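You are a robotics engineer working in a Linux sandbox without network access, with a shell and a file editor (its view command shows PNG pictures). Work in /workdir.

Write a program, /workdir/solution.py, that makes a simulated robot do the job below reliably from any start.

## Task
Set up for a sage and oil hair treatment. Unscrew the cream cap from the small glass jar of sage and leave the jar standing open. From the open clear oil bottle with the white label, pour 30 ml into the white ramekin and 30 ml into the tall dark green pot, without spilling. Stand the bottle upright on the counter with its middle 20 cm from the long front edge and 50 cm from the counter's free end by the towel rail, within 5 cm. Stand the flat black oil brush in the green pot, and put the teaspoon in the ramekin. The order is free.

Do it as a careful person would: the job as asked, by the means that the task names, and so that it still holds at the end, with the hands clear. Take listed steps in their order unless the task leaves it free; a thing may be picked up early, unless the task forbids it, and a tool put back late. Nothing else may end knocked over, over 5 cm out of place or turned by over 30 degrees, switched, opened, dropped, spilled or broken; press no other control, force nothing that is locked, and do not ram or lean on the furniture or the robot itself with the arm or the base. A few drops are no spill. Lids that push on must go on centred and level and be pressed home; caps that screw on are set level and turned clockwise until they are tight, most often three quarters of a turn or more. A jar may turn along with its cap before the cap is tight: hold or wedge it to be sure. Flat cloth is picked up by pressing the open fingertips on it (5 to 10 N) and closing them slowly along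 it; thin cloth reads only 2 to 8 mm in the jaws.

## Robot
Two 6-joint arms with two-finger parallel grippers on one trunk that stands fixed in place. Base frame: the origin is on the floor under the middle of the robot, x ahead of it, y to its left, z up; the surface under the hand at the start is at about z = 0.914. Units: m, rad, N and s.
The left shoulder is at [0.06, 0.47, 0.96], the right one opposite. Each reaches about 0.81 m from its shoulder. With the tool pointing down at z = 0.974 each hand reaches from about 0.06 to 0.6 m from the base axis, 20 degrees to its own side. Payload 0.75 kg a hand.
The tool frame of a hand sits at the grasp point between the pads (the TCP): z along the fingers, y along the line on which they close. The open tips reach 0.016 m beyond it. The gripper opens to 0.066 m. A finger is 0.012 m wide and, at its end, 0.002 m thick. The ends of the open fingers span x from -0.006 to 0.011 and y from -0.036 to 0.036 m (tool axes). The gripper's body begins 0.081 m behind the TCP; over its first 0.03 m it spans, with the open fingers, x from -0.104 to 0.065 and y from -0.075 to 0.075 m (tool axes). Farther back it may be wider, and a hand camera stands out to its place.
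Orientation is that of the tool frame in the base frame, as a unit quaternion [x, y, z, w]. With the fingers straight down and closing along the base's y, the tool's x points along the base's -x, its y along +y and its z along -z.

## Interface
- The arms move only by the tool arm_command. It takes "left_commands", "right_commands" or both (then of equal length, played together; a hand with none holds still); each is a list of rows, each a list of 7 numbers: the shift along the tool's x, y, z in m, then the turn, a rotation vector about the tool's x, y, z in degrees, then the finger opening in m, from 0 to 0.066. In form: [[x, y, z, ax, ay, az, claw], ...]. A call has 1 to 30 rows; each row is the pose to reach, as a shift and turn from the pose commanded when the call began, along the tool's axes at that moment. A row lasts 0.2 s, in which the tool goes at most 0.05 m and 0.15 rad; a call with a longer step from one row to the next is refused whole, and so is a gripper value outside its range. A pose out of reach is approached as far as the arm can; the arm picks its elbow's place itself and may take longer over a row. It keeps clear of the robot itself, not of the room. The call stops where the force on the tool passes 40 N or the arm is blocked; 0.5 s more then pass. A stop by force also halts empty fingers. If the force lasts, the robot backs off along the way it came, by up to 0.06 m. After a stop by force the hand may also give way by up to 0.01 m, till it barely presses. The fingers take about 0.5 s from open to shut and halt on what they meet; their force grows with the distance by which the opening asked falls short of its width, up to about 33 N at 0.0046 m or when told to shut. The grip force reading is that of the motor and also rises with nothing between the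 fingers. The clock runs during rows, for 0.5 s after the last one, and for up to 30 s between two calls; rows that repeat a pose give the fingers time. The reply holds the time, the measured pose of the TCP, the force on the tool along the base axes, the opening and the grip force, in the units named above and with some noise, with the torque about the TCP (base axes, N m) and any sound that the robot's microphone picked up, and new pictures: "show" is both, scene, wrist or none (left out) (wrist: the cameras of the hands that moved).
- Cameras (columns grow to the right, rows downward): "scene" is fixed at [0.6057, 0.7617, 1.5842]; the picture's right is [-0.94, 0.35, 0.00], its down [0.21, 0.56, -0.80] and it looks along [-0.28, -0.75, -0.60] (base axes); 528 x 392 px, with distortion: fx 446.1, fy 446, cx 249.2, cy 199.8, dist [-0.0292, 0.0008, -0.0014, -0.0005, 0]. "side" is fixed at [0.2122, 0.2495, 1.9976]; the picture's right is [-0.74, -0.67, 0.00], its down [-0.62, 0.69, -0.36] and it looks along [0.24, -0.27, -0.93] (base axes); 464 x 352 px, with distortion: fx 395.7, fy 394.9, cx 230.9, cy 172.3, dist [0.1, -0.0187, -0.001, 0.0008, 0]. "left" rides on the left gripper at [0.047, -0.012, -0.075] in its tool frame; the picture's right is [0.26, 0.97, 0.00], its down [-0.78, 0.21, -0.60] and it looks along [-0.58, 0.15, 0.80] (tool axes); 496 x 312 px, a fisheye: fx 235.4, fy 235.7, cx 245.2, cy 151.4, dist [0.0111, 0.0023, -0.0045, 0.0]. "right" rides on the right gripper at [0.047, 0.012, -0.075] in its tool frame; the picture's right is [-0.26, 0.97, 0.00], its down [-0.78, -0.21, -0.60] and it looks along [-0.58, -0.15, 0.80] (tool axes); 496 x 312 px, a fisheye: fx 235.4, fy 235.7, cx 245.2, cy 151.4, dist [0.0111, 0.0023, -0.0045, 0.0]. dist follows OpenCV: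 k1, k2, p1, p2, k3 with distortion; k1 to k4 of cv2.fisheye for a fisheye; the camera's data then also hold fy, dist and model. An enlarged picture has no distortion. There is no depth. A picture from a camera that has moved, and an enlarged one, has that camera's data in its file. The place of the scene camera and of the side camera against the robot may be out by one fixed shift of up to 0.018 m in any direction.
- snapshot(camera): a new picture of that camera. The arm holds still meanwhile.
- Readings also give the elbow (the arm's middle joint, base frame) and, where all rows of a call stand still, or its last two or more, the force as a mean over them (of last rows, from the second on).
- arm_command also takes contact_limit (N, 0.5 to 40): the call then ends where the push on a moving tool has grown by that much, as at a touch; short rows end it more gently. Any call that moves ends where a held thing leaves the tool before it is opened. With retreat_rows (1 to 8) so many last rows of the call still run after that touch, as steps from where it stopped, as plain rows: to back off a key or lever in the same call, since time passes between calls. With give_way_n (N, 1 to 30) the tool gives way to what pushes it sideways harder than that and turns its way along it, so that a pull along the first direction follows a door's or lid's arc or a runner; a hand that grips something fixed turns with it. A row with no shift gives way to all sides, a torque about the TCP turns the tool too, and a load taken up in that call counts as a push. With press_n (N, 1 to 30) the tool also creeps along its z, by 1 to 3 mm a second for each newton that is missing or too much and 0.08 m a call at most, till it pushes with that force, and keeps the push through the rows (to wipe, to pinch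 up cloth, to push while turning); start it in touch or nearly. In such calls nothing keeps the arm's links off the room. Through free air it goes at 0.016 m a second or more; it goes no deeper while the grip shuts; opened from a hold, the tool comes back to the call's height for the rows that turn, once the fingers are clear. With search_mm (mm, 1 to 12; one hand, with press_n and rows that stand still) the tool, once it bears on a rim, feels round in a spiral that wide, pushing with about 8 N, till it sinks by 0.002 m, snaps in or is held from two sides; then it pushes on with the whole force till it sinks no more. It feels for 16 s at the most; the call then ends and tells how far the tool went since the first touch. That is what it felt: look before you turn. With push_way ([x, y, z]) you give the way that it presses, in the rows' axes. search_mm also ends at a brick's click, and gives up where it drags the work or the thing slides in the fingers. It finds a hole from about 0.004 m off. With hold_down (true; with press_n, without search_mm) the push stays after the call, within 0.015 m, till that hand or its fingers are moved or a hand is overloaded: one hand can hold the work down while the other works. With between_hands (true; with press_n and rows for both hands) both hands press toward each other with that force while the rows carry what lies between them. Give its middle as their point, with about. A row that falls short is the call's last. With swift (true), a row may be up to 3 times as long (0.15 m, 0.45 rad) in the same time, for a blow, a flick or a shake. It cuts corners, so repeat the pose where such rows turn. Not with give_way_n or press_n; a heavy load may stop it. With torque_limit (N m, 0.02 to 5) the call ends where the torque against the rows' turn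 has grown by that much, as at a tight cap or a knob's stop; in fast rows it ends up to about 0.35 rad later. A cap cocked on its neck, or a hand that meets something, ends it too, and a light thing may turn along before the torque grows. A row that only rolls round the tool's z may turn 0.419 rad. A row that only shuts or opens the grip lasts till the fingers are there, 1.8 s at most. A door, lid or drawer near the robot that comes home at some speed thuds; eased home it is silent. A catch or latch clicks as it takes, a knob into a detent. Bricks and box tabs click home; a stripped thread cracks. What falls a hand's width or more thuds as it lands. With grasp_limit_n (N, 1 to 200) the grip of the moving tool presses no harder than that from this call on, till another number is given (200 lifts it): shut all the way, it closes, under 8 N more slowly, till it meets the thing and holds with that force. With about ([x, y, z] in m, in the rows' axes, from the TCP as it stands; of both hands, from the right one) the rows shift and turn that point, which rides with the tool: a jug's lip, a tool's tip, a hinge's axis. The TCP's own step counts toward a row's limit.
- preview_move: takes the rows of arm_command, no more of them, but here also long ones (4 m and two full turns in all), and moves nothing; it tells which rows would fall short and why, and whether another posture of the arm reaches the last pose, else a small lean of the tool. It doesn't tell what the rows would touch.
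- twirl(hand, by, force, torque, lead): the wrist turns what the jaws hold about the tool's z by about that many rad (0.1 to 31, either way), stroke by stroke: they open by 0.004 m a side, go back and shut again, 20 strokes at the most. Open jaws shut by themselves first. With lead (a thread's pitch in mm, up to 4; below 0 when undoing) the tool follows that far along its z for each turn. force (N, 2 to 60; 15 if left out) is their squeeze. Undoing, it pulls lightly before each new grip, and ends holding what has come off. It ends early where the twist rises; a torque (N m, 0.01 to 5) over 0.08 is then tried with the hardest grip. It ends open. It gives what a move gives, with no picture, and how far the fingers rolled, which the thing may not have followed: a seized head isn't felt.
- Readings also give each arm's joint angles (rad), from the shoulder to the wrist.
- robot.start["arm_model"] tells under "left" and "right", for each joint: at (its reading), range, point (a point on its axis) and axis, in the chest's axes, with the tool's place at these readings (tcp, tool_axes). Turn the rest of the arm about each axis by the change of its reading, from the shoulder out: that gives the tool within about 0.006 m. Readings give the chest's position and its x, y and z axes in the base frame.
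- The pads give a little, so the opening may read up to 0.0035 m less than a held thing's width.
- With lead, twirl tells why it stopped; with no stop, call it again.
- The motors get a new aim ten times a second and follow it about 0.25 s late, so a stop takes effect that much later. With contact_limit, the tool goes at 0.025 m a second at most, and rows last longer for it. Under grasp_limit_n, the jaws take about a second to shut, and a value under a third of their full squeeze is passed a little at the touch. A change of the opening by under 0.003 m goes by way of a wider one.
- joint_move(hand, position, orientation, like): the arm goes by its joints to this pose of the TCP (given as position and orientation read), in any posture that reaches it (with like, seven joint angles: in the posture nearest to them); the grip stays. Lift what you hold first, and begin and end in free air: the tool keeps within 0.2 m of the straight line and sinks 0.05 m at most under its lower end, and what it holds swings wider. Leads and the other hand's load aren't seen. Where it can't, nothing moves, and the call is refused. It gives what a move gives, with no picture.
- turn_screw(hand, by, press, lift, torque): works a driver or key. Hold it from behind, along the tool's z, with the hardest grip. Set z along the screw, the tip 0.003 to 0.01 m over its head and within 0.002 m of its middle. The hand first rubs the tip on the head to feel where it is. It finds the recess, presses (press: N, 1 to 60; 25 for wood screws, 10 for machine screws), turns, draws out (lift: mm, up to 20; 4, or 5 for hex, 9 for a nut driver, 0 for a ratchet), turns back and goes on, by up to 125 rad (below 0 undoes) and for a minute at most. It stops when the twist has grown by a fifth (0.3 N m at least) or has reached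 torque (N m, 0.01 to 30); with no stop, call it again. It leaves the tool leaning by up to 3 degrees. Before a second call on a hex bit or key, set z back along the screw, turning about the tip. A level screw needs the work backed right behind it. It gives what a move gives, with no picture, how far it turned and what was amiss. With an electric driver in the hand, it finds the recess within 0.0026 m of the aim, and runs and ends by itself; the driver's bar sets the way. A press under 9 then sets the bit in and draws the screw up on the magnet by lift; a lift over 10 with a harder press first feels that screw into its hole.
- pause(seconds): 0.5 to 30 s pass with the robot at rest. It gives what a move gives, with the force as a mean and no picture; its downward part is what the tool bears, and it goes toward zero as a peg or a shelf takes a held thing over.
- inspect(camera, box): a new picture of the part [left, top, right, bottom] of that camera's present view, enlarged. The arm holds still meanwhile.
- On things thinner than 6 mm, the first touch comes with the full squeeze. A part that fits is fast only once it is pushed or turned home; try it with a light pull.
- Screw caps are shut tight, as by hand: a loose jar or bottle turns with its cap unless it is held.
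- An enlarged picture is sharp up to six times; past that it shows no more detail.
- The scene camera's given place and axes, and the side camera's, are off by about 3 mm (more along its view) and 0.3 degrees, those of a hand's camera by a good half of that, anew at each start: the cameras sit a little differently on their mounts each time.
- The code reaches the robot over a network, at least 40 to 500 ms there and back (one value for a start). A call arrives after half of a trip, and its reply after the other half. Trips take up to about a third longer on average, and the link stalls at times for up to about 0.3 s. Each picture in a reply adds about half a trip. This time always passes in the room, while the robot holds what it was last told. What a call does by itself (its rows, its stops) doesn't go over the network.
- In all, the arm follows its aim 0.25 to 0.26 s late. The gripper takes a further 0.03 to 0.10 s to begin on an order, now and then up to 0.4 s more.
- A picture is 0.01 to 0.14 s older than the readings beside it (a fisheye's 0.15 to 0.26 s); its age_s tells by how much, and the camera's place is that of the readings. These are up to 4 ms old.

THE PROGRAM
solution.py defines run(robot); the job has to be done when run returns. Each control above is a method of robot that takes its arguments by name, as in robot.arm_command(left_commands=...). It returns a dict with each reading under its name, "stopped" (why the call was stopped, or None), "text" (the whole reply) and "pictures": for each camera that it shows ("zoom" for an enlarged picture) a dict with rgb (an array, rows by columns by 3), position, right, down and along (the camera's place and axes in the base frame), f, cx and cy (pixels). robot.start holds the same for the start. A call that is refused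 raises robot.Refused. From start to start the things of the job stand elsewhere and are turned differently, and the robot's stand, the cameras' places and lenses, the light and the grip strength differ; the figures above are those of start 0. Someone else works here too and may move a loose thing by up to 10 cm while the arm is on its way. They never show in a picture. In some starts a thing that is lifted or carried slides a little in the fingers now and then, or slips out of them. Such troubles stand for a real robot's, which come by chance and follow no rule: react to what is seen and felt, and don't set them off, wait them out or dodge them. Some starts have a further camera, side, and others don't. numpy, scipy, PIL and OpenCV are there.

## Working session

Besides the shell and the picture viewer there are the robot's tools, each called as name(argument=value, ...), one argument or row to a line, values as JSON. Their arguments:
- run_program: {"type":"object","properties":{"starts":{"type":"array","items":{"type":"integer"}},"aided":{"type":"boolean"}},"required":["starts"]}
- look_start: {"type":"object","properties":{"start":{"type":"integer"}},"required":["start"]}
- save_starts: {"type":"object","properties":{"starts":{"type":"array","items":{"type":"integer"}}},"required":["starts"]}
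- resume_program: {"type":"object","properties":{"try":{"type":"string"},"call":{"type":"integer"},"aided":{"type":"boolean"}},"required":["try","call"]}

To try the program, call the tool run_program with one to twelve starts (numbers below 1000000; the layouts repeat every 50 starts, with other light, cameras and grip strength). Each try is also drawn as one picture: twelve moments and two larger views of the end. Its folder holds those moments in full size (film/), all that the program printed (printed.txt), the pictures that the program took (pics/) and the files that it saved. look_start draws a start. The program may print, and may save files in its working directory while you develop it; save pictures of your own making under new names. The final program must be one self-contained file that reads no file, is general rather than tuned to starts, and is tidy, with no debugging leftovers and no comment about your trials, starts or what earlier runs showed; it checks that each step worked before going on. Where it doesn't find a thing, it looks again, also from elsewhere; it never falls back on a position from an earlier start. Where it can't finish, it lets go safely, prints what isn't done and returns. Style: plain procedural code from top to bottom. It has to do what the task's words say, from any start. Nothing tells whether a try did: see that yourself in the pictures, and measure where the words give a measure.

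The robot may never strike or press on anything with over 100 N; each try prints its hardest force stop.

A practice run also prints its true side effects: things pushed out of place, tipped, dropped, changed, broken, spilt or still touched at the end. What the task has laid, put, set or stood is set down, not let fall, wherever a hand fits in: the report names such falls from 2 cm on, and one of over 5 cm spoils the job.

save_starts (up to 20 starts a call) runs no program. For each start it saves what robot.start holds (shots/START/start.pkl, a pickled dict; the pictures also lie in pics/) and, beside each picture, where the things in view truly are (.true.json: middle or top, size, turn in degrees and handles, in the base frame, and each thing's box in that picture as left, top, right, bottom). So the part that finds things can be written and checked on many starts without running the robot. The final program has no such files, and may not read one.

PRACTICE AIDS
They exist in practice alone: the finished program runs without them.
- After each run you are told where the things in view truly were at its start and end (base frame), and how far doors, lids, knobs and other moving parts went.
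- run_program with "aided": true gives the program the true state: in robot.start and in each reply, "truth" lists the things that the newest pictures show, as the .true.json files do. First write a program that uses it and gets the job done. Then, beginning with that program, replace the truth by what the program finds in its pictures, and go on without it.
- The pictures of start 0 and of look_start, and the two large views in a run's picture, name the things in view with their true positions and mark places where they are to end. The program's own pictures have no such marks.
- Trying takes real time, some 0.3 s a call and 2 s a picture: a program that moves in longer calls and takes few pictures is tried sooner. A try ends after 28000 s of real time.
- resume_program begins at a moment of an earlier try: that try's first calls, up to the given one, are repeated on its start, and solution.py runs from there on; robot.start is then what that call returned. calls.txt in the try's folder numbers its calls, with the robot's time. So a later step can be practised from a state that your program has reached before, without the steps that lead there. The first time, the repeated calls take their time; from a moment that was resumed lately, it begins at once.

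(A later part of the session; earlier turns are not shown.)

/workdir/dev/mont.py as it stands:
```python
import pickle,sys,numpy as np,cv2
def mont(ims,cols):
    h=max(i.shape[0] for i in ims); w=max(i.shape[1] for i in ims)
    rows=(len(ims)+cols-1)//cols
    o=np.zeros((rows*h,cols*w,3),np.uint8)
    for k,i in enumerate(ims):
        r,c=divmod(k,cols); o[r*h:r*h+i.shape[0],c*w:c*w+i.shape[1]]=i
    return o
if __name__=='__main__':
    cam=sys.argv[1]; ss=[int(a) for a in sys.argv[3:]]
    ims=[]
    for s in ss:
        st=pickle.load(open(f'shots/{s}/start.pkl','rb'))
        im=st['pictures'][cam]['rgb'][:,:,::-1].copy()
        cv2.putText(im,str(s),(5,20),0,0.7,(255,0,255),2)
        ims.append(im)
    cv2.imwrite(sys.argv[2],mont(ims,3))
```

```bash
cd /workdir && cat src/g_task.py
```

```text
# ---------------------------------------------------------------- picking up and putting down

OPENING = {"bottle": OPEN, "jar": OPEN, "open jar": OPEN, "cap": OPEN, "brush": 0.034, "spoon": 0.03}
BACK_OFF = shift(0, 0, np.array([-0.07, -0.035, 0.0]))
CIRCLE = np.arange(24) * np.pi / 12


def handle_grasps(places):
    """Tool poses, in a flat thing's frame, with the fingertips on the counter at these places along its handle."""
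    x, yaw, lean = combos(places, [0, np.pi], rad(np.arange(-48, 49, 12)))
    poses = shift(x, 0, 0.006 * np.abs(np.sin(lean)) - 0.001) @ aim(yaw, np.pi / 2 + lean) @ shift(0, 0, -0.016)
    return poses, 40 * np.abs(x - places[0]) + 0.3 * yaw + 2.5 * lean ** 2


# For each thing: tool poses in its frame, and their costs.
GRASPS = {
    "bottle": (shift(0, 0, 0.05) @ aim(np.arange(36) * np.pi / 18, rad(22)) @ shift(0, 0, 0.006), 0),
    "jar": (shift(0, 0, 0.093) @ aim(*combos(CIRCLE, rad([80, 65, 50]))), 0),
    "open jar": (shift(0, 0, 0.078) @ aim(*combos(CIRCLE, rad([80, 65, 50]))), 0),
    "spoon": handle_grasps((-0.04, -0.054)),
    "brush": handle_grasps((-0.04, -0.065)),
}


def reach(hand, plan, look, claw=None):
    """Goes to the start of the plan's cheapest option and looks, until what it sees leaves that option the best."""
    look_over()
    for looks in range(6):
        cost, q = plan()
        miss = np.nan_to_num(inv(tool_pose(hand)) @ tool_pose(hand, q[:, 0]) - np.eye(4), nan=1)
        here = (norm(miss[:, :3, 3], axis=1) < 0.018) & (norm(miss[:, :3, :3], axis=(1, 2)) < 0.2) & (looks > 0)
        best = (cost - 1.5 * here).argmin()
        if np.isinf(cost[best]):
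            raise GiveUp(f"the {hand} hand has no room or reach")
        if here[best]:
            return best, q[best]
        travel(hand, q[best, 0], claw)
        look()
    raise GiveUp("the things keep moving")


def rate_grasps(hand, name, poses, grasps, way_in=BACK_OFF):
    """The cost of each grasp (last axis) of the thing at each of the poses, and the postures."""
    tools = poses[..., None, :, :] @ grasps
    cost, q = rate(hand, tools.reshape(-1, 1, 4, 4) @ way_in, OPENING[name], None, (name, "counter"))
    return cost.reshape(tools.shape[:-2]), q


def grasp(hand, name, grasps, extra=lambda: 0, way_in=BACK_OFF):
    """Shuts the fingers on the thing with the best of the grasps. Gives the thing's pose in the tool frame."""
    def plan():
        cost, q = rate_grasps(hand, name, S.place[name], grasps, way_in)
        return cost + extra(), q

    best, _ = reach(hand, plan, lambda: look_at(name, hand), OPENING[name])
    target = S.place[name] @ grasps[best]
    glide(hand, target @ way_in[0], tolerance=0.005)
    glide(hand, target @ shift(0, 0, -0.015 if name in FLAT else -0.035))
    if name in FLAT:
        approach(hand, shift(0, 0, -0.002) @ target)
    else:
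        approach(hand, target, -target[:3, 2], 0.004)
    short = (inv(tool_pose(hand)) @ target)[:3, 3] * [1, 0, 1]
    if not 0.5 * WIDTH[name] < fingers(hand, 0) < WIDTH[name] + 0.006:
        raise GiveUp(f"the fingers missed the {name}")
    return shift(short) @ inv(grasps[best])


def pick(hand, name, suits=lambda grips: 0):
    """Picks the thing up and lifts it a little. suits gives the cost of going on with each pose in the tool frame."""
    grasps, awkward = GRASPS[name]
    S.held[hand] = (name, grasp(hand, name, grasps, lambda: awkward + suits(inv(grasps))))
    S.origin.setdefault(name, S.place.pop(name))
    glide(hand, shift(0, 0, 0.03) @ tool_pose(hand), step=0.005, tolerance=0.005)
    look_in_hand(hand)


def pick_cost(hand, name, poses, suits=lambda grips: 0):
    grasps, awkward = GRASPS[name]
    extra = awkward + suits(inv(grasps)) + np.zeros(len(grasps))
    usable = extra < 20
    return (rate_grasps(hand, name, poses, grasps[usable])[0] + extra[usable]).min(-1, initial=np.inf)


def rate_put(hand, load, targets, rise=0.03, touch=("counter",)):
    """The cost of lowering the load to each target from above and of drawing the open hand back."""
    tools = (targets @ inv(load[1]))[:, None]
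    cost, q = rate_postures(hand, shift(0, 0, np.array([rise, rise / 2, 0])) @ tools, WIDTH[load[0]], load, touch)
    usable = np.isfinite(cost).any(0)
    cost[:, usable] += rate_postures(hand, tools[usable] @ BACK_OFF[::-1], OPENING[load[0]], None, touch)[0]
    return cheaper(cost / 2, q)


def lower(hand, options, rise=0.03, into=None):
    """Lowers the load onto the best of the targets that options() gives with their costs."""
    def plan():
        targets, extra = options()
        cost, q = rate_put(hand, S.held[hand], targets, rise, ("counter", into))
        return cost + extra, q

    def look():
        picture = look_in_hand(hand)
        if into is None:
            look_over()
        else:
            check_place(into, [picture])

    best, _ = reach(hand, plan, look)
    target = options()[0][best] @ inv(S.held[hand][1])
    glide(hand, shift(0, 0, rise) @ target)
    glide(hand, shift(0, 0, 0.012) @ target, rounds=3)
    approach(hand, shift(0, 0, -0.002 * (into is None)) @ target)


def let_go(hand, claw):
    """Opens the fingers and draws them straight back, as far as the arm allows."""
    fingers(hand, claw)
    for distance in (0.07, 0.05, 0.03):
        pose = tool_pose(hand) @ shift(0, 0, -distance)
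        if within_limits(nearest(postures(hand, pose), joints(hand)), rad(1)):
            glide(hand, pose, tolerance=0.01)
            return


def release(hand):
    name, grip = S.held.pop(hand)
    pose = tool_pose(hand) @ grip
    if name in ROUND:
        pose = shift(*pose[:2, 3], COUNTER) @ spin(2, np.arctan2(pose[1, 0], pose[0, 0]))
    S.place[name] = pose
    let_go(hand, OPENING[name])


def standing_on(spots):
    """Poses of a thing on each of the spots, turned every way."""
    return (shift(spots)[:, None] @ spin(2, CIRCLE)).reshape(-1, 4, 4)


def set_aside(hand, taker=None, suits=lambda grips: 0):
    """Sets the held thing down on a free spot close by; with a taker, so that this hand can pick it up well."""
    name = S.held[hand][0]
    x, y = combos(S.edge + np.arange(0.06, 0.26, 0.03), S.end - np.arange(0.08, 0.9, 0.03))
    spots = np.stack([x, y, np.full(len(x), COUNTER)], -1)
    spots = spots[room_clearance(spots[:, None] + 0.005 * UP, np.zeros(1), ("counter",)) > 0.035]
    if "jar" in S.origin:
        spots = spots[norm(spots - S.origin["jar"][:3, 3], axis=1) > 0.08]
    far = norm(spots - tool_pose(hand)[:3, 3], axis=1)
    for user in {hand, taker or hand}:
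        far += 10 * np.maximum(0, norm(spots - SHOULDER[user], axis=1) - (0.55 if name in FLAT else 0.66))
    found, costs = np.zeros((0, 4, 4)), np.zeros(0)
    for batch in np.array_split(np.argsort(far), 5):
        targets, cost = standing_on(spots[batch]), np.repeat(far[batch], len(CIRCLE))
        putting = rate_put(hand, S.held[hand], targets)[0]
        usable = (putting < 8) & (apply(targets, body_balls(name)[:, :3])[..., 0].min(1) > S.edge + 0.02)
        if taker and usable.any():
            cost[usable] += pick_cost(taker, name, targets[usable], suits)
        found, costs = np.r_[found, targets[usable]], np.r_[costs, cost[usable]]
        if (cost + putting)[usable].min(initial=np.inf) < 3:
            break
    best = np.argsort(costs)[:150]
    if not np.isfinite(costs).any():
        raise GiveUp(f"there is no room to set the {name} down")
    lower(hand, lambda: (found[best], costs[best]))
    release(hand)


def fetch(hand, name, suits=lambda grips: 0):
    """Gets the thing into this hand in a way that suits, if need be by setting it down elsewhere first."""
    for _ in range(6):
        if S.held:
            holder = next(iter(S.held))
            if holder == hand and np.min(suits(S.held[hand][1][None])) < 9:
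                return
            set_aside(holder, hand, suits)
            if holder != hand:
                park(holder)
            continue
        need(name)
        cost = {taker: pick_cost(taker, name, S.place[name]) for taker in HANDS}
        if pick_cost(hand, name, S.place[name], suits) < min(cost.values()) + np.min(suits(inv(GRASPS[name][0]))) + 4:
            pick(hand, name, suits)
        else:
            pick(min(HANDS, key=lambda taker: cost[taker] + (taker != hand)), name)
    raise GiveUp(f"the {name} cannot be taken as needed")


# ---------------------------------------------------------------- the oil

PORTION = 30.0
SPOUT = np.array([(0, 0, BOTTLE_TOP + 0.008)])


def window_cost(grips):
    """The hand's camera should see both the label's marks and, through the gap in the label, the oil."""
    angle = np.degrees(window_angle(grips))
    return S.label_known * np.interp(angle, [15, 32, 45, 55, 75, 92, 100, 106], [6, 3, 0.6, 0, 0, 1.5, 6, 11])


def roll_for(tool, grip, tilt, side):
    """The roll of the wrist, to this side, that gives the bottle the tilt."""
    up, axis = tool[..., 2, :3], grip[:3, 2]
    along, across = up[..., :2] @ axis[:2], up[..., 1] * axis[0] - up[..., 0] * axis[1]
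    swing = np.arccos(np.clip((np.cos(tilt) - up[..., 2] * axis[2]) / np.hypot(along, across), -1, 1))
    return np.arctan2(across, along) + side * swing


def pour_options(hand, name, grip, tilt):
    """Places beside the vessel from which a roll of the wrist alone brings the bottle's mouth over it."""
    turn, side, lift = combos(rad(np.arange(-70, 71, 10)), [-1, 1], [0.0, 0.015, 0.03])
    vessel = S.place[name][:3, 3]
    ahead = inv(grip)[:3, 2]
    tools = spin(2, heading(hand, vessel) + turn - np.arctan2(ahead[1], ahead[0])) @ inv(grip)
    roll = roll_for(tools, grip, tilt, side)
    tipped = tools @ spin(2, roll) @ grip
    lip = apply(tipped, SPOUT)[:, 0]
    tools = shift(vessel + np.outer(HEIGHT[name] + 0.036 + lift, UP) - lip) @ tools
    runs = tools[:, None] @ shift(0, 0, -0.06 * np.eye(8)[0]) @ spin(2, np.outer(roll, np.r_[0, np.linspace(0, 1.03, 7)]))
    cost, q = rate(hand, runs, WIDTH["bottle"], ("bottle", grip))
    return cost + 100 * lift, q


def pouring_hand(name):
    grip = inv(GRASPS["bottle"][0][0])
    cost = {hand: pour_options(hand, name, grip, rad(90))[0].min() for hand in HANDS}
    return min(HANDS, key=lambda hand: cost[hand] + 3 * (hand != next(iter(S.held), "right")))


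def mouth_miss(hand, name, side):
    """How far from the vessel's middle a roll of the wrist would bring the oil down."""
    tool, grip = tool_pose(hand), S.held[hand][1]
    tipped = tool @ spin(2, roll_for(tool, grip, tilt_for(10), side)) @ grip
    return norm((apply(tipped, SPOUT)[0] - S.place[name][:3, 3])[:2])


def tip(hand, amount, side):
    """Rolls the bottle over until about this amount has run out, and back. Gives its tilt and the time it had it."""
    upright = joints(hand)[5] + roll_for(tool_pose(hand), S.held[hand][1], 0.0, 0)
    for short, speed in ((rad(9), 35), (0, 9)):
        roll_to(hand, joints(hand)[5] + roll_for(tool_pose(hand), S.held[hand][1], tilt_for(amount) - short, side), speed)
    tilt, times = np.arccos((tool_pose(hand) @ S.held[hand][1])[2, 2]), np.arange(0.5, 8, 0.1)
    seconds = times[np.abs(outflow(tilt + S.tilt_error, times) - amount).argmin()]
    call("pause", seconds=float(seconds))
    roll_to(hand, upright)
    return tilt, seconds


def pour_some(hand, name, amount, side):
    """Pours about this amount, reads from the level how much it was and learns from that. Gives the hand's picture."""
    tilt, seconds = tip(hand, amount, side)
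    errors = S.tilt_error + rad(np.linspace(-2, 2, 201))
    amounts = outflow(tilt + errors, seconds)
    picture = look_in_hand(hand)
    left = oil_in_bottle(hand, picture, S.oil - amounts[-1] - 2, S.oil - amounts[0] + 2)
    gone = amounts[100] if left is None else S.oil - left
    S.tilt_error = errors[np.argmin(((amounts - gone) / (0.5 + 0.08 * gone)) ** 2 + ((errors - errors[100]) / rad(0.4)) ** 2)]
    S.poured[name] += gone
    S.oil -= gone
    return picture


def pour(name):
    """Pours the portion in ever smaller goes."""
    def look():
        check_place(name, [look_in_hand(hand)])

    if S.poured[name] > PORTION - 1:
        return
    need(name)
    hand = pouring_hand(name)
    fetch(hand, "bottle", window_cost)
    side = None
    for _ in range(14):
        missing = PORTION - S.poured[name]
        if side is None or mouth_miss(hand, name, side) > 0.008:
            tilt = tilt_for(missing) if S.oil else rad(86)
            _, q = reach(hand, lambda: pour_options(hand, name, S.held[hand][1], tilt), look)
            glide(hand, tool_pose(hand, q[1]), tolerance=0.002)
            side, picture = np.sign(q[-1, 5] - q[1, 5]), look_in_hand(hand)
            S.oil = oil_in_bottle(hand, picture, *((S.oil - 6, S.oil + 6) if S.oil else (95, 145))) or S.oil
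            if not S.oil:
                raise GiveUp("the oil's level does not show")
        else:
            picture = pour_some(hand, name, missing if missing < 7 else 0.65 * missing, side)
            if S.poured[name] > PORTION - 1:
                return
        check_place(name, [picture])
    raise GiveUp("the oil does not run as it should")


def bottle_goal():
    return np.array([S.edge + 0.2, S.end - 0.5, COUNTER])


def near_goal(goal, turns):
    """Poses of a thing at and round its goal, turned by these angles, and their costs."""
    x, y, turn = combos(np.arange(-2, 3) * 0.0125, np.arange(-2, 3) * 0.0125, turns)
    off = np.hypot(x, y)
    return (shift(x, y, 0) @ goal @ spin(2, turn))[off < 0.03], (off[off < 0.03] / 0.012) ** 2


def stand_bottle():
    targets, cost = near_goal(shift(bottle_goal()), CIRCLE)
    for _ in range(3):
        if "bottle" in S.place:
            check_place("bottle")
            if norm(S.place["bottle"][:3, 3] - bottle_goal()) < 0.037:
                return
        hand = next(iter(S.held), "right")
        if hand == "left" and (rate_put(hand, S.held[hand], targets)[0] + cost).min() > 5:
            hand = "right"
        fetch(hand, "bottle")
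        lower(hand, lambda: (targets, cost))
        release(hand)
        park(hand)
    raise GiveUp("the bottle does not stay at its place")


# ---------------------------------------------------------------- the spoon and the brush

def spoon_targets():
    """The bowl on the ramekin's floor near the far wall and the handle just over the rim, with each pose's cost."""
    yaw, roll = combos(np.arange(18) * np.pi / 9, rad([0, -20, 20, -38, 38, -55, 55]))
    bowl = shift(S.place["ramekin"][:3, 3]) @ spin(2, yaw) @ shift(0.008, 0, 0.024)
    return bowl @ spin(1, rad(30)) @ spin(0, roll) @ shift(-0.046, 0, -0.009), 2.5 * roll ** 2


def brush_targets():
    """The bristles on the pot's floor and the handle leaning toward the rim, with each pose's cost."""
    yaw, lean = combos(np.arange(24) * np.pi / 12, [1, -1])
    foot = shift(S.place["pot"][:3, 3]) @ spin(2, yaw) @ shift(0.007 * lean, 0, 0.012)
    return foot @ spin(1, np.pi / 2 - lean * rad(11)) @ shift(-0.1, 0, -0.004), 0.3 * (lean < 0)


def put_costs(hand, name, targets, rise=0.03, into=None):
    """The function that gives, for poses of the thing in the tool frame, the cost of putting it on the best target."""
    poses, extra = targets
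    touch = ("counter", into, name)
    return lambda grips: np.array([(rate_put(hand, (name, grip), poses, rise, touch)[0] + extra).min() for grip in grips])


def stow(name, vessel, targets, rise):
    """Puts the spoon in the ramekin or the brush in the pot."""
    if name in S.stowed:
        close_ups(S.place[vessel])
        return
    need(name, vessel)
    suits = {hand: put_costs(hand, name, targets(), rise, vessel) for hand in HANDS}
    hand = min(HANDS, key=lambda hand: min(pick_cost(hand, name, S.place[name], suits[hand]),
                                           5 + suits[hand](inv(GRASPS[name][0])).min()))
    fetch(hand, name, suits[hand])
    lower(hand, targets, rise, vessel)
    release(hand)
    S.stowed.add(name)
    park(hand)
    close_ups(S.place[vessel])


# ---------------------------------------------------------------- the jar

JAR_HOLDS = shift(0, 0, 0.04) @ aim(np.arange(72) * np.pi / 36, 0) @ shift(0, 0, 0.004)
CAP_GRASPS = shift(0, 0, 0.101) @ aim(CIRCLE, np.pi / 2)
CAP_WAY_IN = shift(0, 0, np.array([-0.04, 0.0]))


def rate_workplace(poses):
    """The cost of holding the jar level from beyond the counter's edge with the left hand, and of turning its cap."""
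    return (rate_grasps("left", "jar", poses, JAR_HOLDS)[0].min(-1)
            + rate_grasps("right", "jar", poses, CAP_GRASPS, CAP_WAY_IN)[0].min(-1))


def unscrew():
    """The right hand turns the cap stroke by stroke and tries to lift it, until it comes and the jar stays."""
    def lift():
        return tool_pose("right")[2, 3] - tool_pose("left")[2, 3]

    seat, hold = (S.place["jar"] @ CAP_GRASPS[0])[:3, 3], tool_pose("left")
    for _ in range(4):
        fingers("right", OPEN)
        roll_to("right", HIGHEST[5] - rad(7), 40)
        back = -tool_pose("right")[:2, 0]
        glide("right", shift(seat) @ aim(np.arctan2(back[1], back[0]), np.pi / 2), step=0.004, rounds=3)
        if fingers("right", 0) < WIDTH["cap"] - 0.008:
            raise GiveUp("the fingers missed the cap")
        roll_to("right", LOWEST[5] + rad(7), 30)
        before = lift()
        glide("right", shift(0, 0, 0.025) @ tool_pose("right"), step=0.002, rounds=0)
        if lift() - before > 0.016 and S.reply["right_finger_gap"] > WIDTH["cap"] - 0.008:
            glide("left", hold, step=0.003, tolerance=0.003, rounds=1)
            return
    raise GiveUp("the cap does not come off")


def take_cap_off():
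    """The right hand stands the jar at the front edge, the left holds it there and the right unscrews the cap."""
    def options():
        x, y = combos(S.edge + np.array([0.036, 0.046]), np.arange(-0.26, 0.12, 0.02))
        spots = np.stack([x, y, np.full(len(x), COUNTER)], -1)
        return standing_on(spots), np.repeat(rate_workplace(shift(spots)) - 60 * (x - x[0]), len(CIRCLE))

    need("jar")
    if not S.loosened and rate_workplace(S.place["jar"]) > 8:
        pick("right", "jar")
        lower("right", options)
        release("right")
    grasp("left", "jar", JAR_HOLDS)
    grasp("right", "jar", CAP_GRASPS, way_in=CAP_WAY_IN)
    S.loosened = True
    unscrew()
    S.opened = True
    S.held["right"] = ("cap", inv(CAP_GRASPS[0]) @ shift(0, 0, JAR_TOP - CAP_HEIGHT))
    S.place["open jar"] = S.place.pop("jar")
    glide("right", shift(0, 0, 0.015) @ tool_pose("right"), step=0.004, rounds=0)
    let_go("left", OPEN)
    park("left")
    set_aside("right")
    park("right")


def open_jar():
    """Takes the cap off, unless it lies on the counter or the jar is seen without it."""
    if S.opened and "cap" not in S.place:
        need("open jar")
        if refit("jar", close_ups(S.place["open jar"]), S.place["open jar"])[1] > CLEAR["jar"] + 0.2:
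            S.opened, S.place["jar"] = False, S.place.pop("open jar")
    if not S.opened:
        take_cap_off()
    if "cap" in S.place:
        check_place("cap")


def return_jar():
    """Stands the open jar where it stood, turned as it was."""
    if not S.opened:
        raise GiveUp("its cap is still on")
    for _ in range(3):
        need("open jar")
        check_place("open jar")
        if "jar" not in S.origin or norm(S.place["open jar"][:3, 3] - S.origin["jar"][:3, 3]) < 0.035:
            return
        targets = near_goal(S.origin["jar"], rad([0, -10, 10]))
        pick("right", "open jar", put_costs("right", "open jar", targets))
        lower("right", lambda: targets)
        release("right")
        park("right")
    raise GiveUp("the jar does not stay at its place")


# ---------------------------------------------------------------- the job

def need(*names):
    for name in names:
        if name not in S.place:
            search(name)


def recover():
    """Sets down what the hands hold and draws them back."""
    for hand in HANDS[::-1]:
        for _ in range(2):
            try:
                if hand in S.held:
                    set_aside(hand)
                elif tool_pose(hand)[2, 3] < COUNTER + 0.12:
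                    let_go(hand, min(OPEN, S.reply[hand + "_finger_gap"] + 0.025))
                park(hand)
                break
            except S.troubles as reason:
                print(f"The {hand} hand cannot be drawn back: {reason}.")


def attempt(text, step, *arguments, tries=3):
    """Tries a step a few times. Tells whether it worked."""
    for _ in range(tries):
        try:
            step(*arguments)
            return True
        except S.troubles as reason:
            print(f"While trying to {text}: {reason}.")
            recover()
    return False


def run(robot):
    vars(S).update(robot=robot, reply=robot.start, troubles=(GiveUp, robot.Refused, ValueError, LookupError),
                   command={}, pull={}, claw={hand: OPEN for hand in HANDS}, map_placed=False,
                   error={hand: np.zeros(9) for hand in HANDS}, sightings={hand: [] for hand in HANDS},
                   place={}, held={}, lost={}, origin={}, stowed=set(), loosened=False, opened=False,
                   label_known=False, oil=None, tilt_error=0.0, poured={"ramekin": 0.0, "pot": 0.0})
    for hand in HANDS:
        restart_command(hand)
        S.pull[hand] *= 0
    if not attempt("survey the counter", survey):
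        print("Not done: the whole job.")
        return
    for name in THINGS:
        attempt(f"find the {name}", need, name, tries=1)
    vessels = sorted(S.poured, key=lambda name: S.place[name][1, 3] if name in S.place else 1)
    steps = [(f"pour 30 ml into the {name}", pour, name) for name in vessels] + [
        ("stand the bottle at its place", stand_bottle),
        ("put the teaspoon in the ramekin", stow, "spoon", "ramekin", spoon_targets, 0.05),
        ("unscrew the jar's cap", open_jar),
        ("put the jar back", return_jar),
        ("stand the brush in the pot", stow, "brush", "pot", brush_targets, 0.105)]
    for step in steps:
        attempt(*step)
    # A step that is done only checks its result, so this round is the final look.
    undone = [step[0] for step in steps if not attempt(*step, tries=2)]
    recover()
    print("Not done: " + "; ".join(undone) + "." if undone else "All done.")
```

```bash
cd /workdir && cat dev/dbg.py dev/lib.py dev/mk.sh dev/ed.py; ls runs; free -m; nproc; df -h /workdir | tail -1
```

```text
# ======== debugging layer (not part of the final program)
import pickle, time as _time, sys as _sys, copy as _copy, os as _os
LOG=[]; TXT=[]; PICS=[]; TRUTH={}; CKPT={}
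TN={'jar':'sage jar','open jar':'sage jar','bottle':'coconut oil bottle','ramekin':'oil dish','pot':'brush pot','brush':'oil brush','spoon':'teaspoon','cap':'spice jar lid'}
def say(*a):
    TXT.append(f"[{len(LOG)} p{len(PICS)-1} t{S.reply['clock']:.0f}] "+' '.join(np.array2string(x,precision=4,suppress_small=True,max_line_width=200) if isinstance(x,np.ndarray) else (f'{x:.3g}' if isinstance(x,(float,np.floating)) else str(x)) for x in a))
_print=print
def print(*a): _print(*a); say('PRINT',*a)
_call=call
def call(control,**arguments):
    t0=_time.time(); r=_call(control,**arguments)
    LOG.append(dict(control=control,args=arguments,r={k:v for k,v in r.items() if k!='pictures'},wall=_time.time()-t0))
    if control not in('snapshot','inspect'):
        ex=[l for l in r['text'].split('\n') if l.strip() and not l.startswith(('left_','right_','chest','clock','stops so far')) and 'allow' not in l]
        if ex: say('REPLY',control,' | '.join(ex)[:400])
    if r.get('truth'): TRUTH.update({t['name']:t for t in r['truth']})
    return r
def state(): return _copy.deepcopy({k:v for k,v in vars(S).items() if k not in('robot','map','fixed','sightings','reply','troubles')})
def bare(p): return {k:v for k,v in p.items() if k not in('colours','plain','even','free')}
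def keep(p):
    if p is not None:
        p['n']=len(LOG); p['i']=len(PICS); p['S']=dict(state(),reply={k:v for k,v in S.reply.items() if k not in('pictures','truth','text','arm_model')}); p['truth']=dict(TRUTH)
        f=_sys._getframe(2); p['why']=[]
        while f and f.f_code.co_name!='run': p['why'].append(f.f_code.co_name); f=f.f_back
        PICS.append(p)
        if len(PICS)>40:
            PICS[-40]=bare(PICS[-40])
    return p
_hp=hand_picture; _reg=register; _fp=fixed_picture
def hand_picture(hand): return keep(_hp(hand))
def fixed_picture(camera,points=None): return keep(_fp(camera,points))
def register(picture,search=False):
    a=picture['pose']; m=_reg(picture,search); j=untwist(inv(a)@picture['pose'])
    say('  reg',picture.get('camera'),round(m[0],2),int(m[1]),(j[:3]*1000).round(1),np.degrees(j[3:]).round(1)); return m
def off(name,pose):
    t=TRUTH.get(TN[name])
    if not t: return ''
    c=apply(pose,[[0,0,{'brush':.004,'spoon':.007,'jar':.047}.get(name,HEIGHT.get(name,0)/2)]])[0]
    return f"true{((c-t['centre'])*1000).round().astype(int).tolist()} yaw{np.degrees(wrap(np.arctan2(pose[1,0],pose[0,0])-rad(t['yaw']))):.0f} tilt{np.degrees(np.arccos(np.clip(pose[2,2],-1,1))):.0f}/{t.get('tilt')}"
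def wrapped(name,after):
    f=globals()[name]
    def g(*a,**k):
        before=state(); r=f(*a,**k); after(before,r,*a,**k); return r
    globals()[name]=g
def delta(a,b): j=untwist(inv(a)@b); return f"d{(j[:3]*1000).round(1).tolist()} r{np.degrees(j[3:]).round(1).tolist()}"
_fit=fit
def fit(name,views,*a,**k):
    r=_fit(name,views,*a,**k)
    if _sys._getframe(3).f_code.co_name not in('look_over','g') or _sys._getframe(1).f_code.co_name!='refit': say('   fit',name,[p.get('i') for p,_ in views][:3],r[1],r[2],delta(np.eye(4),r[0]))
    return r
wrapped('look_at',lambda b,r,name,hand: say('look_at',name,hand,delta(b['place'][name],S.place[name]),off(name,S.place[name])))
wrapped('look_in_hand',lambda b,r,hand: say('in_hand',hand,S.held[hand][0],delta(b['held'][hand][1],S.held[hand][1]),'gap',S.reply[hand+'_finger_gap'],off(S.held[hand][0],tool_pose(hand)@S.held[hand][1])))
wrapped('look_over',lambda b,r: [say('look_over MOVED',n,delta(b['place'][n],S.place[n]),off(n,S.place[n])) for n in S.place if n in b['place'] and not np.allclose(b['place'][n],S.place[n])])
wrapped('search',lambda b,r,n: say('SEARCH',n,off(n,S.place[n])))
wrapped('survey',lambda b,r: say('survey',list(S.fixed),S.edge,S.end,(np.array([S.edge+.135,S.end-.78])-TRUTH['counter front']['top'][:2]).round(3) if TRUTH else '',[n+' '+off(n,p) for n,p in S.place.items()],[np.degrees(S.error[h][:6]).round(1) for h in HANDS]))
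wrapped('oil_level',lambda b,r,p,pose,low,high: say('LEVEL',r,low,high,'window',np.degrees(window_angle(inv(p['pose']@inv(p['mount']))@pose))))
wrapped('tip',lambda b,r,hand,amount,side: say('TIP',hand,amount,f'{np.degrees(tilt_for(amount)):.2f} {np.degrees(r[0]):.2f}',r[1]))
wrapped('pour_some',lambda b,r,hand,name,amount,side: say('POURED',name,f"want {amount:.1f} got {b['oil']-S.oil:.1f} sum {S.poured[name]:.1f} left {S.oil:.1f} e {np.degrees(S.tilt_error):.2f} miss {mouth_miss(hand,name,side)*1e3:.1f}"))
wrapped('fingers',lambda b,r,hand,claw: say('fingers',hand,claw,r,'z',tool_pose(hand)[2,3]-COUNTER,'F',np.array(S.reply[hand+'_contact_force'])))
wrapped('glide',lambda b,r,hand,pose,**k: say(' glide',hand,r,((tool_pose(hand)[:3,3]-pose[:3,3])*1000).round(1)) if k.get('rounds') in (0,1,4) else None)
wrapped('reach',lambda b,r,hand,*a: say('reach',hand,np.degrees(r[1][[0,-1]]).round().astype(int).tolist()))
wrapped('check_place',lambda b,r,name,*a: say('check_place',name,delta(b['place'][name],S.place[name]),off(name,S.place[name])))
wrapped('roll_to',lambda b,r,hand,a,*k: say(' roll',hand,np.degrees([a,joints(hand)[5]]).round(1),[(tool_pose(h)[:3,3]*1e3).round().astype(int).tolist() for h in HANDS],S.reply[hand+'_finger_gap']) if _sys._getframe(2).f_code.co_name=='unscrew' else None)
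wrapped('fit_label',lambda b,r,p,pose,e: say('   fit label',r[1],r[2]*1e3,delta(pose,r[0])))
_attempt=attempt
def attempt(text,step,*a,**kw):
    import traceback
    if not text.startswith('find'): say('=====',text); CKPT[len(LOG)]=dict(state(),sightings=_copy.deepcopy(S.sightings),text=text)
    if any(k in text for k in SKIP): return False
    def logged(*a):
        try: step(*a)
        except GiveUp: raise
        except Exception: TXT.append(traceback.format_exc()); raise
    try: return _attempt(text,logged,*a,**kw)
    except Exception:
        TXT.append(traceback.format_exc()); _print(traceback.format_exc()[-500:])
        try: recover()
        except Exception: TXT.append(traceback.format_exc())
    finally: open('trace.txt','w').write('\n'.join(TXT)+'\n')
_run=run
def run(robot):
    import traceback
    TRUTH.update({t['name']:t for t in robot.start.get('truth',[])})
    if NO_SIDE(robot): robot.start['pictures'].pop('side',None)
    t0=_time.time()
    try: _run(robot)
    except Exception:
        TXT.append(traceback.format_exc()); _print(traceback.format_exc()[-600:])
    TXT.append(f'real {_time.time()-t0:.0f} cpu {_time.process_time():.0f} poured {S.poured}')
    def packed(p): p=bare(p); p['rgb']=cv2.imencode('.png',p['rgb'])[1]; return p
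    for k in range(0,len(PICS),25): pickle.dump([packed(p) for p in PICS[k:k+25]],open(f'p{k//25:02d}.pkl','wb'))
    pickle.dump(dict(start=robot.start,log=LOG,ckpt=CKPT,S=dict(state(),sightings=S.sightings,fixed={c:bare(p) for c,p in S.fixed.items()}),map={c:v[:2] for c,v in getattr(S,'map',{}).items()}),open('log.pkl','wb'))
    open('trace.txt','w').write('\n'.join(TXT)+'\n')
SKIP=()
def NO_SIDE(robot): return int(abs(robot.start['pictures']['scene']['position'][0])*1e4)%3==0
# offline access to the library and to logged runs
import sys,pickle,json,os,glob,numpy as np,cv2
sys.path.insert(0,'/workdir/dev')
from mont import mont
for f in sorted(glob.glob('/workdir/src/[a-y]_*.py')): exec(compile(open(f).read(),f,'exec'))
def load(run):
    d=pickle.load(open(f'/workdir/runs/{run}/log.pkl','rb')); S.__dict__.update(d['S'])
    d['pics']=[dict(p,rgb=cv2.imdecode(p['rgb'],1)) for f in sorted(glob.glob(f'/workdir/runs/{run}/p[0-9]*.pkl')) for p in pickle.load(open(f,'rb'))]; return d
def show(ims,cols,name='a',scale=1):
    m=mont([np.ascontiguousarray(np.clip(i,0,255).astype(np.uint8)[...,::-1]) if i.ndim==3 else cv2.cvtColor(np.clip(i,0,255).astype(np.uint8),cv2.COLOR_GRAY2BGR) for i in ims],cols)
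    if scale!=1: m=cv2.resize(m,None,fx=scale,fy=scale,interpolation=cv2.INTER_AREA)
    cv2.imwrite(f'/workdir/v/{name}.png',m)
def draw(im,pic,pts,col=(255,0,255),k=1):
    for u in project(pic,np.asarray(pts)).reshape(-1,2):
        if np.isfinite(u).all() and abs(u).max()<5000: cv2.circle(im,tuple(int(v) for v in np.round(((u+.5)*k-.5)*16)),8,col,-1,cv2.LINE_AA,4)
np.set_printoptions(precision=4,suppress=True,linewidth=170)
TN={'jar':'sage jar','bottle':'coconut oil bottle','ramekin':'oil dish','pot':'brush pot','brush':'oil brush','spoon':'teaspoon','cap':'spice jar lid'}
SHOTS=sorted(int(n) for n in os.listdir('/workdir/shots'))
def shot(n):
    st=pickle.load(open(f'/workdir/shots/{n}/start.pkl','rb')); T={}; B={}
    for c in ('side','scene'):
        th=json.load(open(f'/workdir/shots/{n}/pics/000_{c}.true.json'))['things']; T.update({t['name']:t for t in th}); B[c]={t['name']:t['box'] for t in th if 'box' in t}
    P={c:dict(p,camera=c,pose=camera_pose(p)) for c,p in st['pictures'].items()}
    return st,T,B,P
def ring(r,z,n=24):
    a=np.arange(n)*2*np.pi/n; return np.c_[r*np.cos(a),r*np.sin(a),np.full(n,z)]
def fix_shift(T,B,P):
    'moves the fixed cameras so that the true boxes fit'
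    for c in B:
        def res(x):
            out=[]
            for k in ('jar','bottle','ramekin','pot','cap'):
                if TN[k] in B[c]:
                    t=T[TN[k]]; sx,sy,sz=np.array(t['size'])/2
                    pts=apply(shift(t['centre'])@spin(2,rad(t['yaw'])),np.array(combos([-sx,sx],[-sy,sy],[-sz,sz])).T)
                    u=project(dict(P[c],pose=shift(x)@P[c]['pose']),pts); b=np.array(B[c][TN[k]])
                    out+=list((u.min(0)+u.max(0))/2-(b[:2]+b[2:])/2)
            return np.r_[out,x/.01]
        x=least_squares(res,np.zeros(3),x_scale=.01,loss='soft_l1').x; P[c]['pose']=shift(x)@P[c]['pose']
def layouts():
    f='/workdir/dev/layouts.pkl'
    if not os.path.exists(f):
        L=[]
        for n in range(50):
            st,T,B,P=shot(n); e=T['counter front']['top']
            L.append(dict(edge=e[0]-.135,end=e[1]+.78,place={k:np.r_[T[TN[k]]['centre'][:2],rad(T[TN[k]]['yaw'])] for k in TN if k!='cap'}))
        pickle.dump(L,open(f,'wb'))
    return pickle.load(open(f,'rb'))
def restore(d,i):
    'state of the program at picture i, and the prepared picture'
    p=dict(d['pics'][i]); S.__dict__.update(p['S']); return prepare(p)
def lean_of(d,i,hand):
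    'S.held after picture i (from the next picture)'
    return d['pics'][i+1]['S']['held'][hand][1]
#!/bin/bash
# mk.sh [extra dev file]: debug build;  mk.sh final: the plain program
cd /workdir
if [ "$1" = final ]; then cat src/[a-y]_*.py > solution.py; else cat src/[a-y]_*.py dev/dbg.py ${1:+dev/$1.py} > solution.py; fi
python3 -m py_compile solution.py; python3 -m pyflakes solution.py 2>/dev/null | head; date
def sub(f,a,b,n=1):
    f='/workdir/'+f; s=open(f).read(); assert s.count(a)>=1,(f,a); assert n==0 or s.count(a)==n,(f,a,s.count(a)); open(f,'w').write(s.replace(a,b))
def swap(f,name,new):
    'replaces the top-level function'
    import re
    f='/workdir/'+f; s=open(f).read(); m=re.search(r'^def '+name+r'\(.*?(?=^\S|\Z)',s,re.S|re.M); 
    m=re.search(r'^def '+name+r'\([^\n]*\n(?:(?:[ \t][^\n]*)?\n)*',s,re.M); assert m,name
    tail='\n\n' if m.end()<len(s) else ''
    open(f,'w').write(s[:m.start()]+(new.strip('\n')+'\n'+tail if new.strip() else '')+s[m.end():])
004_start3
006_start0
006_start3
007_start13
007_start3
007_start7
008_start0
008_start3
009_start0
009_start3
010_start1
010_start2
010_start4
010_start5
011_start1
011_start10
011_start11
011_start12
011_start14
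011_start15
011_start2
011_start4
011_start5
011_start6
011_start8
011_start9
012_start16
012_start22
012_start26
012_start33
012_start39
012_start4
012_start43
012_start48
012_start5
012_start7
               total        used        free      shared  buff/cache   available
Mem:            3984         359        3317          13         531        3625
Swap:              0           0           0
2
/dev/vda        252G  3.9G   78G   5% /
```

```bash
cd /workdir/runs && grep -vE '  reg |   fit ' 012_start7/trace.txt | sed -n '/put the teaspoon/,/unscrew/p' | cut -c1-230 | head -70
```

```text
[181 p57 t385] ===== put the teaspoon in the ramekin
[186 p60 t400] look_at spoon left d[0.8, -0.8, 0.0] r[0.0, 0.0, -0.1] true[-5, 1, 0] yaw0 tilt0/0
[186 p60 t400] reach left [[-66, 41, 45, 21, 85, 111], [-63, 44, 51, 21, 75, 110]]
[193 p60 t413]  glide left False [ 0.  -2.1  7.7]
[194 p60 t416]  glide left True [0.7 0.3 0.4]
[195 p60 t417] fingers left 0 0.0001 z 0.0295 F [ 2.6 -6.4 -2.7]
[195 p60 t417] PRINT While trying to put the teaspoon in the ramekin: the fingers missed the spoon.
[196 p60 t419] fingers left 0.0251 0.0251 z 0.0312 F [-1.   1.9 -5.5]
[204 p63 t447] look_at spoon left d[-0.3, -0.7, 0.0] r[0.0, 0.0, -0.0] true[-5, 1, 0] yaw0 tilt0/0
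[204 p63 t447] reach left [[-66, 40, 45, 21, 84, 111], [-63, 44, 51, 21, 75, 110]]
[213 p63 t464]  glide left True [-1.6 -0.3  3.5]
[214 p63 t465]  glide left True [ 0.6 -1.5  2.5]
[215 p63 t466] fingers left 0 0.0001 z 0.0294 F [-8.1 15.2 -5.5]
[215 p63 t466] PRINT While trying to put the teaspoon in the ramekin: the fingers missed the spoon.
[216 p63 t468] fingers left 0.0251 0.0251 z 0.0273 F [  5.4 -10.7   2.5]
[224 p66 t493] look_at spoon left d[-0.2, 0.8, 0.0] r[0.0, 0.0, 0.2] true[-5, 1, 0] yaw1 tilt0/0
[224 p66 t493] reach left [[-66, 41, 45, 21, 85, 111], [-63, 44, 51, 22, 75, 109]]
[227 p66 t501]  glide left True [-2.7 -1.9  4.2]
[228 p66 t502]  glide left True [ 3.6  1.3 -2.7]
[229 p66 t504] fingers left 0 0.007 z 0.0237 F [-3.8  7.8  0.5]
[233 p67 t509] in_hand left spoon d[-6.5, -1.0, 0.8] r[-0.0, 2.8, -0.0] gap 0.0069 true[-5, 3, 15] yaw-2 tilt3/20
[236 p69 t515] REPLY arm_command stopped in row 6 (left hand): the held thing left the tool; the commanded pose is now the measured one
[236 p69 t515] PRINT While trying to put the teaspoon in the ramekin: the spoon slipped out of the fingers.
[237 p69 t516] fingers left 0.025 0.0249 z 0.0819 F [  7.8 -13.6   4.3]
[239 p69 t526] ===== unscrew the jar's cap
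[391 p113 t979] ===== put the teaspoon in the ramekin
[393 p115 t979] SEARCH spoon true[-5, 0, 0] yaw0 tilt0/18
[395 p117 t979] look_over MOVED bottle d[13.7, -2.6, 0.0] r[0.0, 0.0, 0.0] true[12, 27, 0] yaw-100 tilt0/0
[398 p118 t998] look_at spoon left d[-1.6, -1.9, 0.0] r[0.0, 0.0, -2.0] true[-3, 2, 0] yaw-2 tilt0/18
[398 p118 t998] reach left [[-62, 46, 34, 21, 88, 116], [-59, 49, 40, 20, 78, 115]]
[408 p118 t1016]  glide left True [-0.1  0.6  4.5]
[409 p118 t1017]  glide left True [ 0.5 -0.2  0.5]
[410 p118 t1018] fingers left 0 0 z 0.0237 F [-4.6  7.6  1. ]
[410 p118 t1018] PRINT While trying to put the teaspoon in the ramekin: the fingers missed the spoon.
[411 p118 t1020] fingers left 0.025 0.025 z 0.0205 F [  7.5 -12.    4.6]
[417 p120 t1044] look_at spoon left d[-0.3, -4.5, 0.0] r[0.0, 0.0, 4.2] true[-3, 1, 0] yaw-1 tilt0/18
[417 p120 t1044] reach left [[-62, 47, 33, 21, 90, 112], [-59, 49, 41, 21, 79, 111]]
[424 p120 t1057]  glide left False [-1.8  1.4  7. ]
[425 p120 t1058]  glide left True [ 0.2 -1.1 -1.7]
[426 p120 t1060] fingers left 0 0.0001 z 0.0271 F [-7.1 10.1 -0.9]
[426 p120 t1060] PRINT While trying to put the teaspoon in the ramekin: the fingers missed the spoon.
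[427 p120 t1062] fingers left 0.0251 0.0252 z 0.0238 F [ 4.2 -7.7  2.6]
[431 p120 t1074] ===== unscrew the jar's cap
[434 p123 t1074] PRINT Not done: put the teaspoon in the ramekin.
real 3068 cpu 190 poured {'ramekin': np.float64(29.995957869141517), 'pot': np.float64(30.047188402993786)}
```

```bash
cd /workdir/runs && for s in 5 16 26 48; do echo "== $s"; grep -vE '  reg |   fit ' 012_start$s/trace.txt | grep -E 'look_at (spoon|brush)|fingers (left|right) 0 0.0(0|1)|fingers (left|right) 0 0 |missed|in_hand (left|right) (spoon|brush)' | cut -c1-200 | head -24; done
```

```text
== 5
[197 p78 t386] look_at spoon left d[2.3, -2.6, 0.0] r[0.0, 0.0, -0.6] true[-6, -2, 0] yaw0 tilt0/0
[205 p78 t400] fingers left 0 0.007 z 0.0216 F [-2.8  2.9  0.4]
[208 p79 t405] in_hand left spoon d[-1.0, -2.4, 0.4] r[-0.0, -0.4, -0.2] gap 0.007 true[-6, -2, 0] yaw1 tilt1/2
[214 p82 t418] in_hand left spoon d[-1.2, -1.5, -0.7] r[-0.0, 0.6, -0.3] gap 0.007 true[-4, 3, -1] yaw1 tilt48/47
[356 p128 t830] look_at brush left d[-1.1, 5.1, 0.0] r[0.0, 0.0, 0.2] true[-6, -4, 0] yaw0 tilt0/0
[362 p128 t842] fingers left 0 0.0109 z 0.0241 F [-7.9  2.2  0.6]
[365 p129 t846] in_hand left brush d[-0.7, 3.1, 3.7] r[-0.2, -2.9, -0.4] gap 0.0109 true[-5, -2, 4] yaw1 tilt3/0
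[370 p132 t855] in_hand left brush d[-0.3, 0.2, -0.6] r[-0.0, -0.4, -0.1] gap 0.011 true[-9, -2, 6] yaw2 tilt79/82
== 16
[184 p82 t320] look_at spoon right d[0.9, 0.4, 0.0] r[0.0, 0.0, -0.8] true[-2, 4, 0] yaw-0 tilt0/0
[191 p82 t332] fingers right 0 0.0073 z 0.0155 F [ -7.3 -14.1   0.1]
[193 p83 t334] in_hand right spoon d[-0.8, 0.0, 1.2] r[0.1, -1.5, 0.2] gap 0.0073 true[-2, 5, 0] yaw1 tilt1/6
[199 p86 t352] in_hand right spoon d[0.0, 0.4, 1.1] r[0.0, -0.8, 0.0] gap 0.0073 true[-4, 7, 2] yaw-1 tilt46/52
[349 p132 t732] look_at brush left d[-1.0, -1.9, 0.0] r[0.0, 0.0, -0.3] true[-1, 8, 0] yaw0 tilt0/0
[352 p133 t741] look_at brush left d[0.2, 1.7, 0.0] r[0.0, 0.0, -0.2] true[-3, 8, 0] yaw0 tilt0/0
[358 p133 t751] fingers left 0 0.0108 z 0.0238 F [-9.3  4.5  0.2]
[360 p134 t754] in_hand left brush d[-0.5, 1.7, -0.5] r[-0.1, -0.6, -0.1] gap 0.0108 true[-4, 8, 1] yaw1 tilt0/0
[366 p137 t763] in_hand left brush d[0.0, 0.0, -0.0] r[-0.0, -0.0, 0.0] gap 0.0108 true[-2, 7, -4] yaw3 tilt79/79
== 26
[112 p46 t286] look_at spoon right d[1.3, -1.3, 0.0] r[0.0, 0.0, -1.1] true[-12, 1, 0] yaw-0 tilt0/0
[122 p46 t304] fingers right 0 0 z 0.027 F [ 2.1  2.2 -3.1]
[122 p46 t304] PRINT While trying to put the teaspoon in the ramekin: the fingers missed the spoon.
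[128 p48 t324] look_at spoon right d[0.1, 1.2, 0.0] r[0.0, 0.0, -0.7] true[-10, 1, 0] yaw-1 tilt0/0
[135 p48 t338] fingers right 0 0 z 0.0255 F [ -7.5 -12.3  -7.2]
[135 p48 t338] PRINT While trying to put the teaspoon in the ramekin: the fingers missed the spoon.
[143 p50 t361] look_at spoon right d[0.2, 0.5, 0.0] r[0.0, 0.0, -0.5] true[-11, 0, 0] yaw-0 tilt0/0
[149 p50 t373] fingers right 0 0.0003 z 0.0258 F [11.3 15.   4.1]
[149 p50 t373] PRINT While trying to put the teaspoon in the ramekin: the fingers missed the spoon.
[254 p75 t689] look_at brush left d[-1.6, -0.4, 0.0] r[0.0, 0.0, -0.6] true[-10, 4, 0] yaw0 tilt0/0
[266 p75 t708] fingers left 0 0 z 0.0194 F [ 9.3 -3.6  4.8]
[266 p75 t708] PRINT While trying to stand the brush in the pot: the fingers missed the brush.
[276 p81 t739] look_at spoon right d[1.2, 0.5, 0.0] r[0.0, 0.0, -0.5] true[-10, -1, 0] yaw-1 tilt0/0
[283 p81 t756] fingers right 0 0.0072 z 0.023 F [ -7.3 -11.4  -0.8]
[285 p82 t758] in_hand right spoon d[0.2, -0.5, -3.7] r[-0.1, 5.5, -0.5] gap 0.0072 true[-12, -1, -4] yaw-0 tilt6/4
[292 p84 t779] in_hand right spoon d[-0.1, -1.0, -0.1] r[-0.0, 0.7, -0.1] gap 0.0072 true[-11, 5, -6] yaw-3 tilt36/29
== 48
[184 p72 t393] look_at spoon left d[1.3, -0.8, 0.0] r[0.0, 0.0, 0.6] true[3, 5, 0] yaw1 tilt0/0
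[190 p72 t404] fingers left 0 0.0072 z 0.0149 F [-16.4  17.   -1. ]
[192 p73 t407] in_hand left spoon d[-3.2, -4.2, 3.0] r[0.4, -1.4, 0.8] gap 0.0072 true[1, 2, 2] yaw0 tilt2/3
[199 p76 t429] in_hand left spoon d[-1.6, -0.8, -0.3] r[-0.2, 0.1, -0.4] gap 0.0072 true[2, 7, 3] yaw1 tilt36/36
[355 p120 t875] look_at brush left d[-1.1, -3.2, 0.0] r[0.0, 0.0, -0.2] true[4, 3, 0] yaw-0 tilt0/0
[366 p120 t892] fingers left 0 0.0111 z 0.0166 F [ 2.3 -1.3  0.2]
[369 p121 t896] in_hand left brush d[2.1, -4.8, 0.9] r[-0.0, 0.4, 0.4] gap 0.011 true[4, 6, 1] yaw-0 tilt1/0
[375 p124 t908] in_hand left brush d[-0.0, -0.0, 0.0] r[0.0, -0.0, 0.0] gap 0.011 true[5, 7, -1] yaw2 tilt80/79
```

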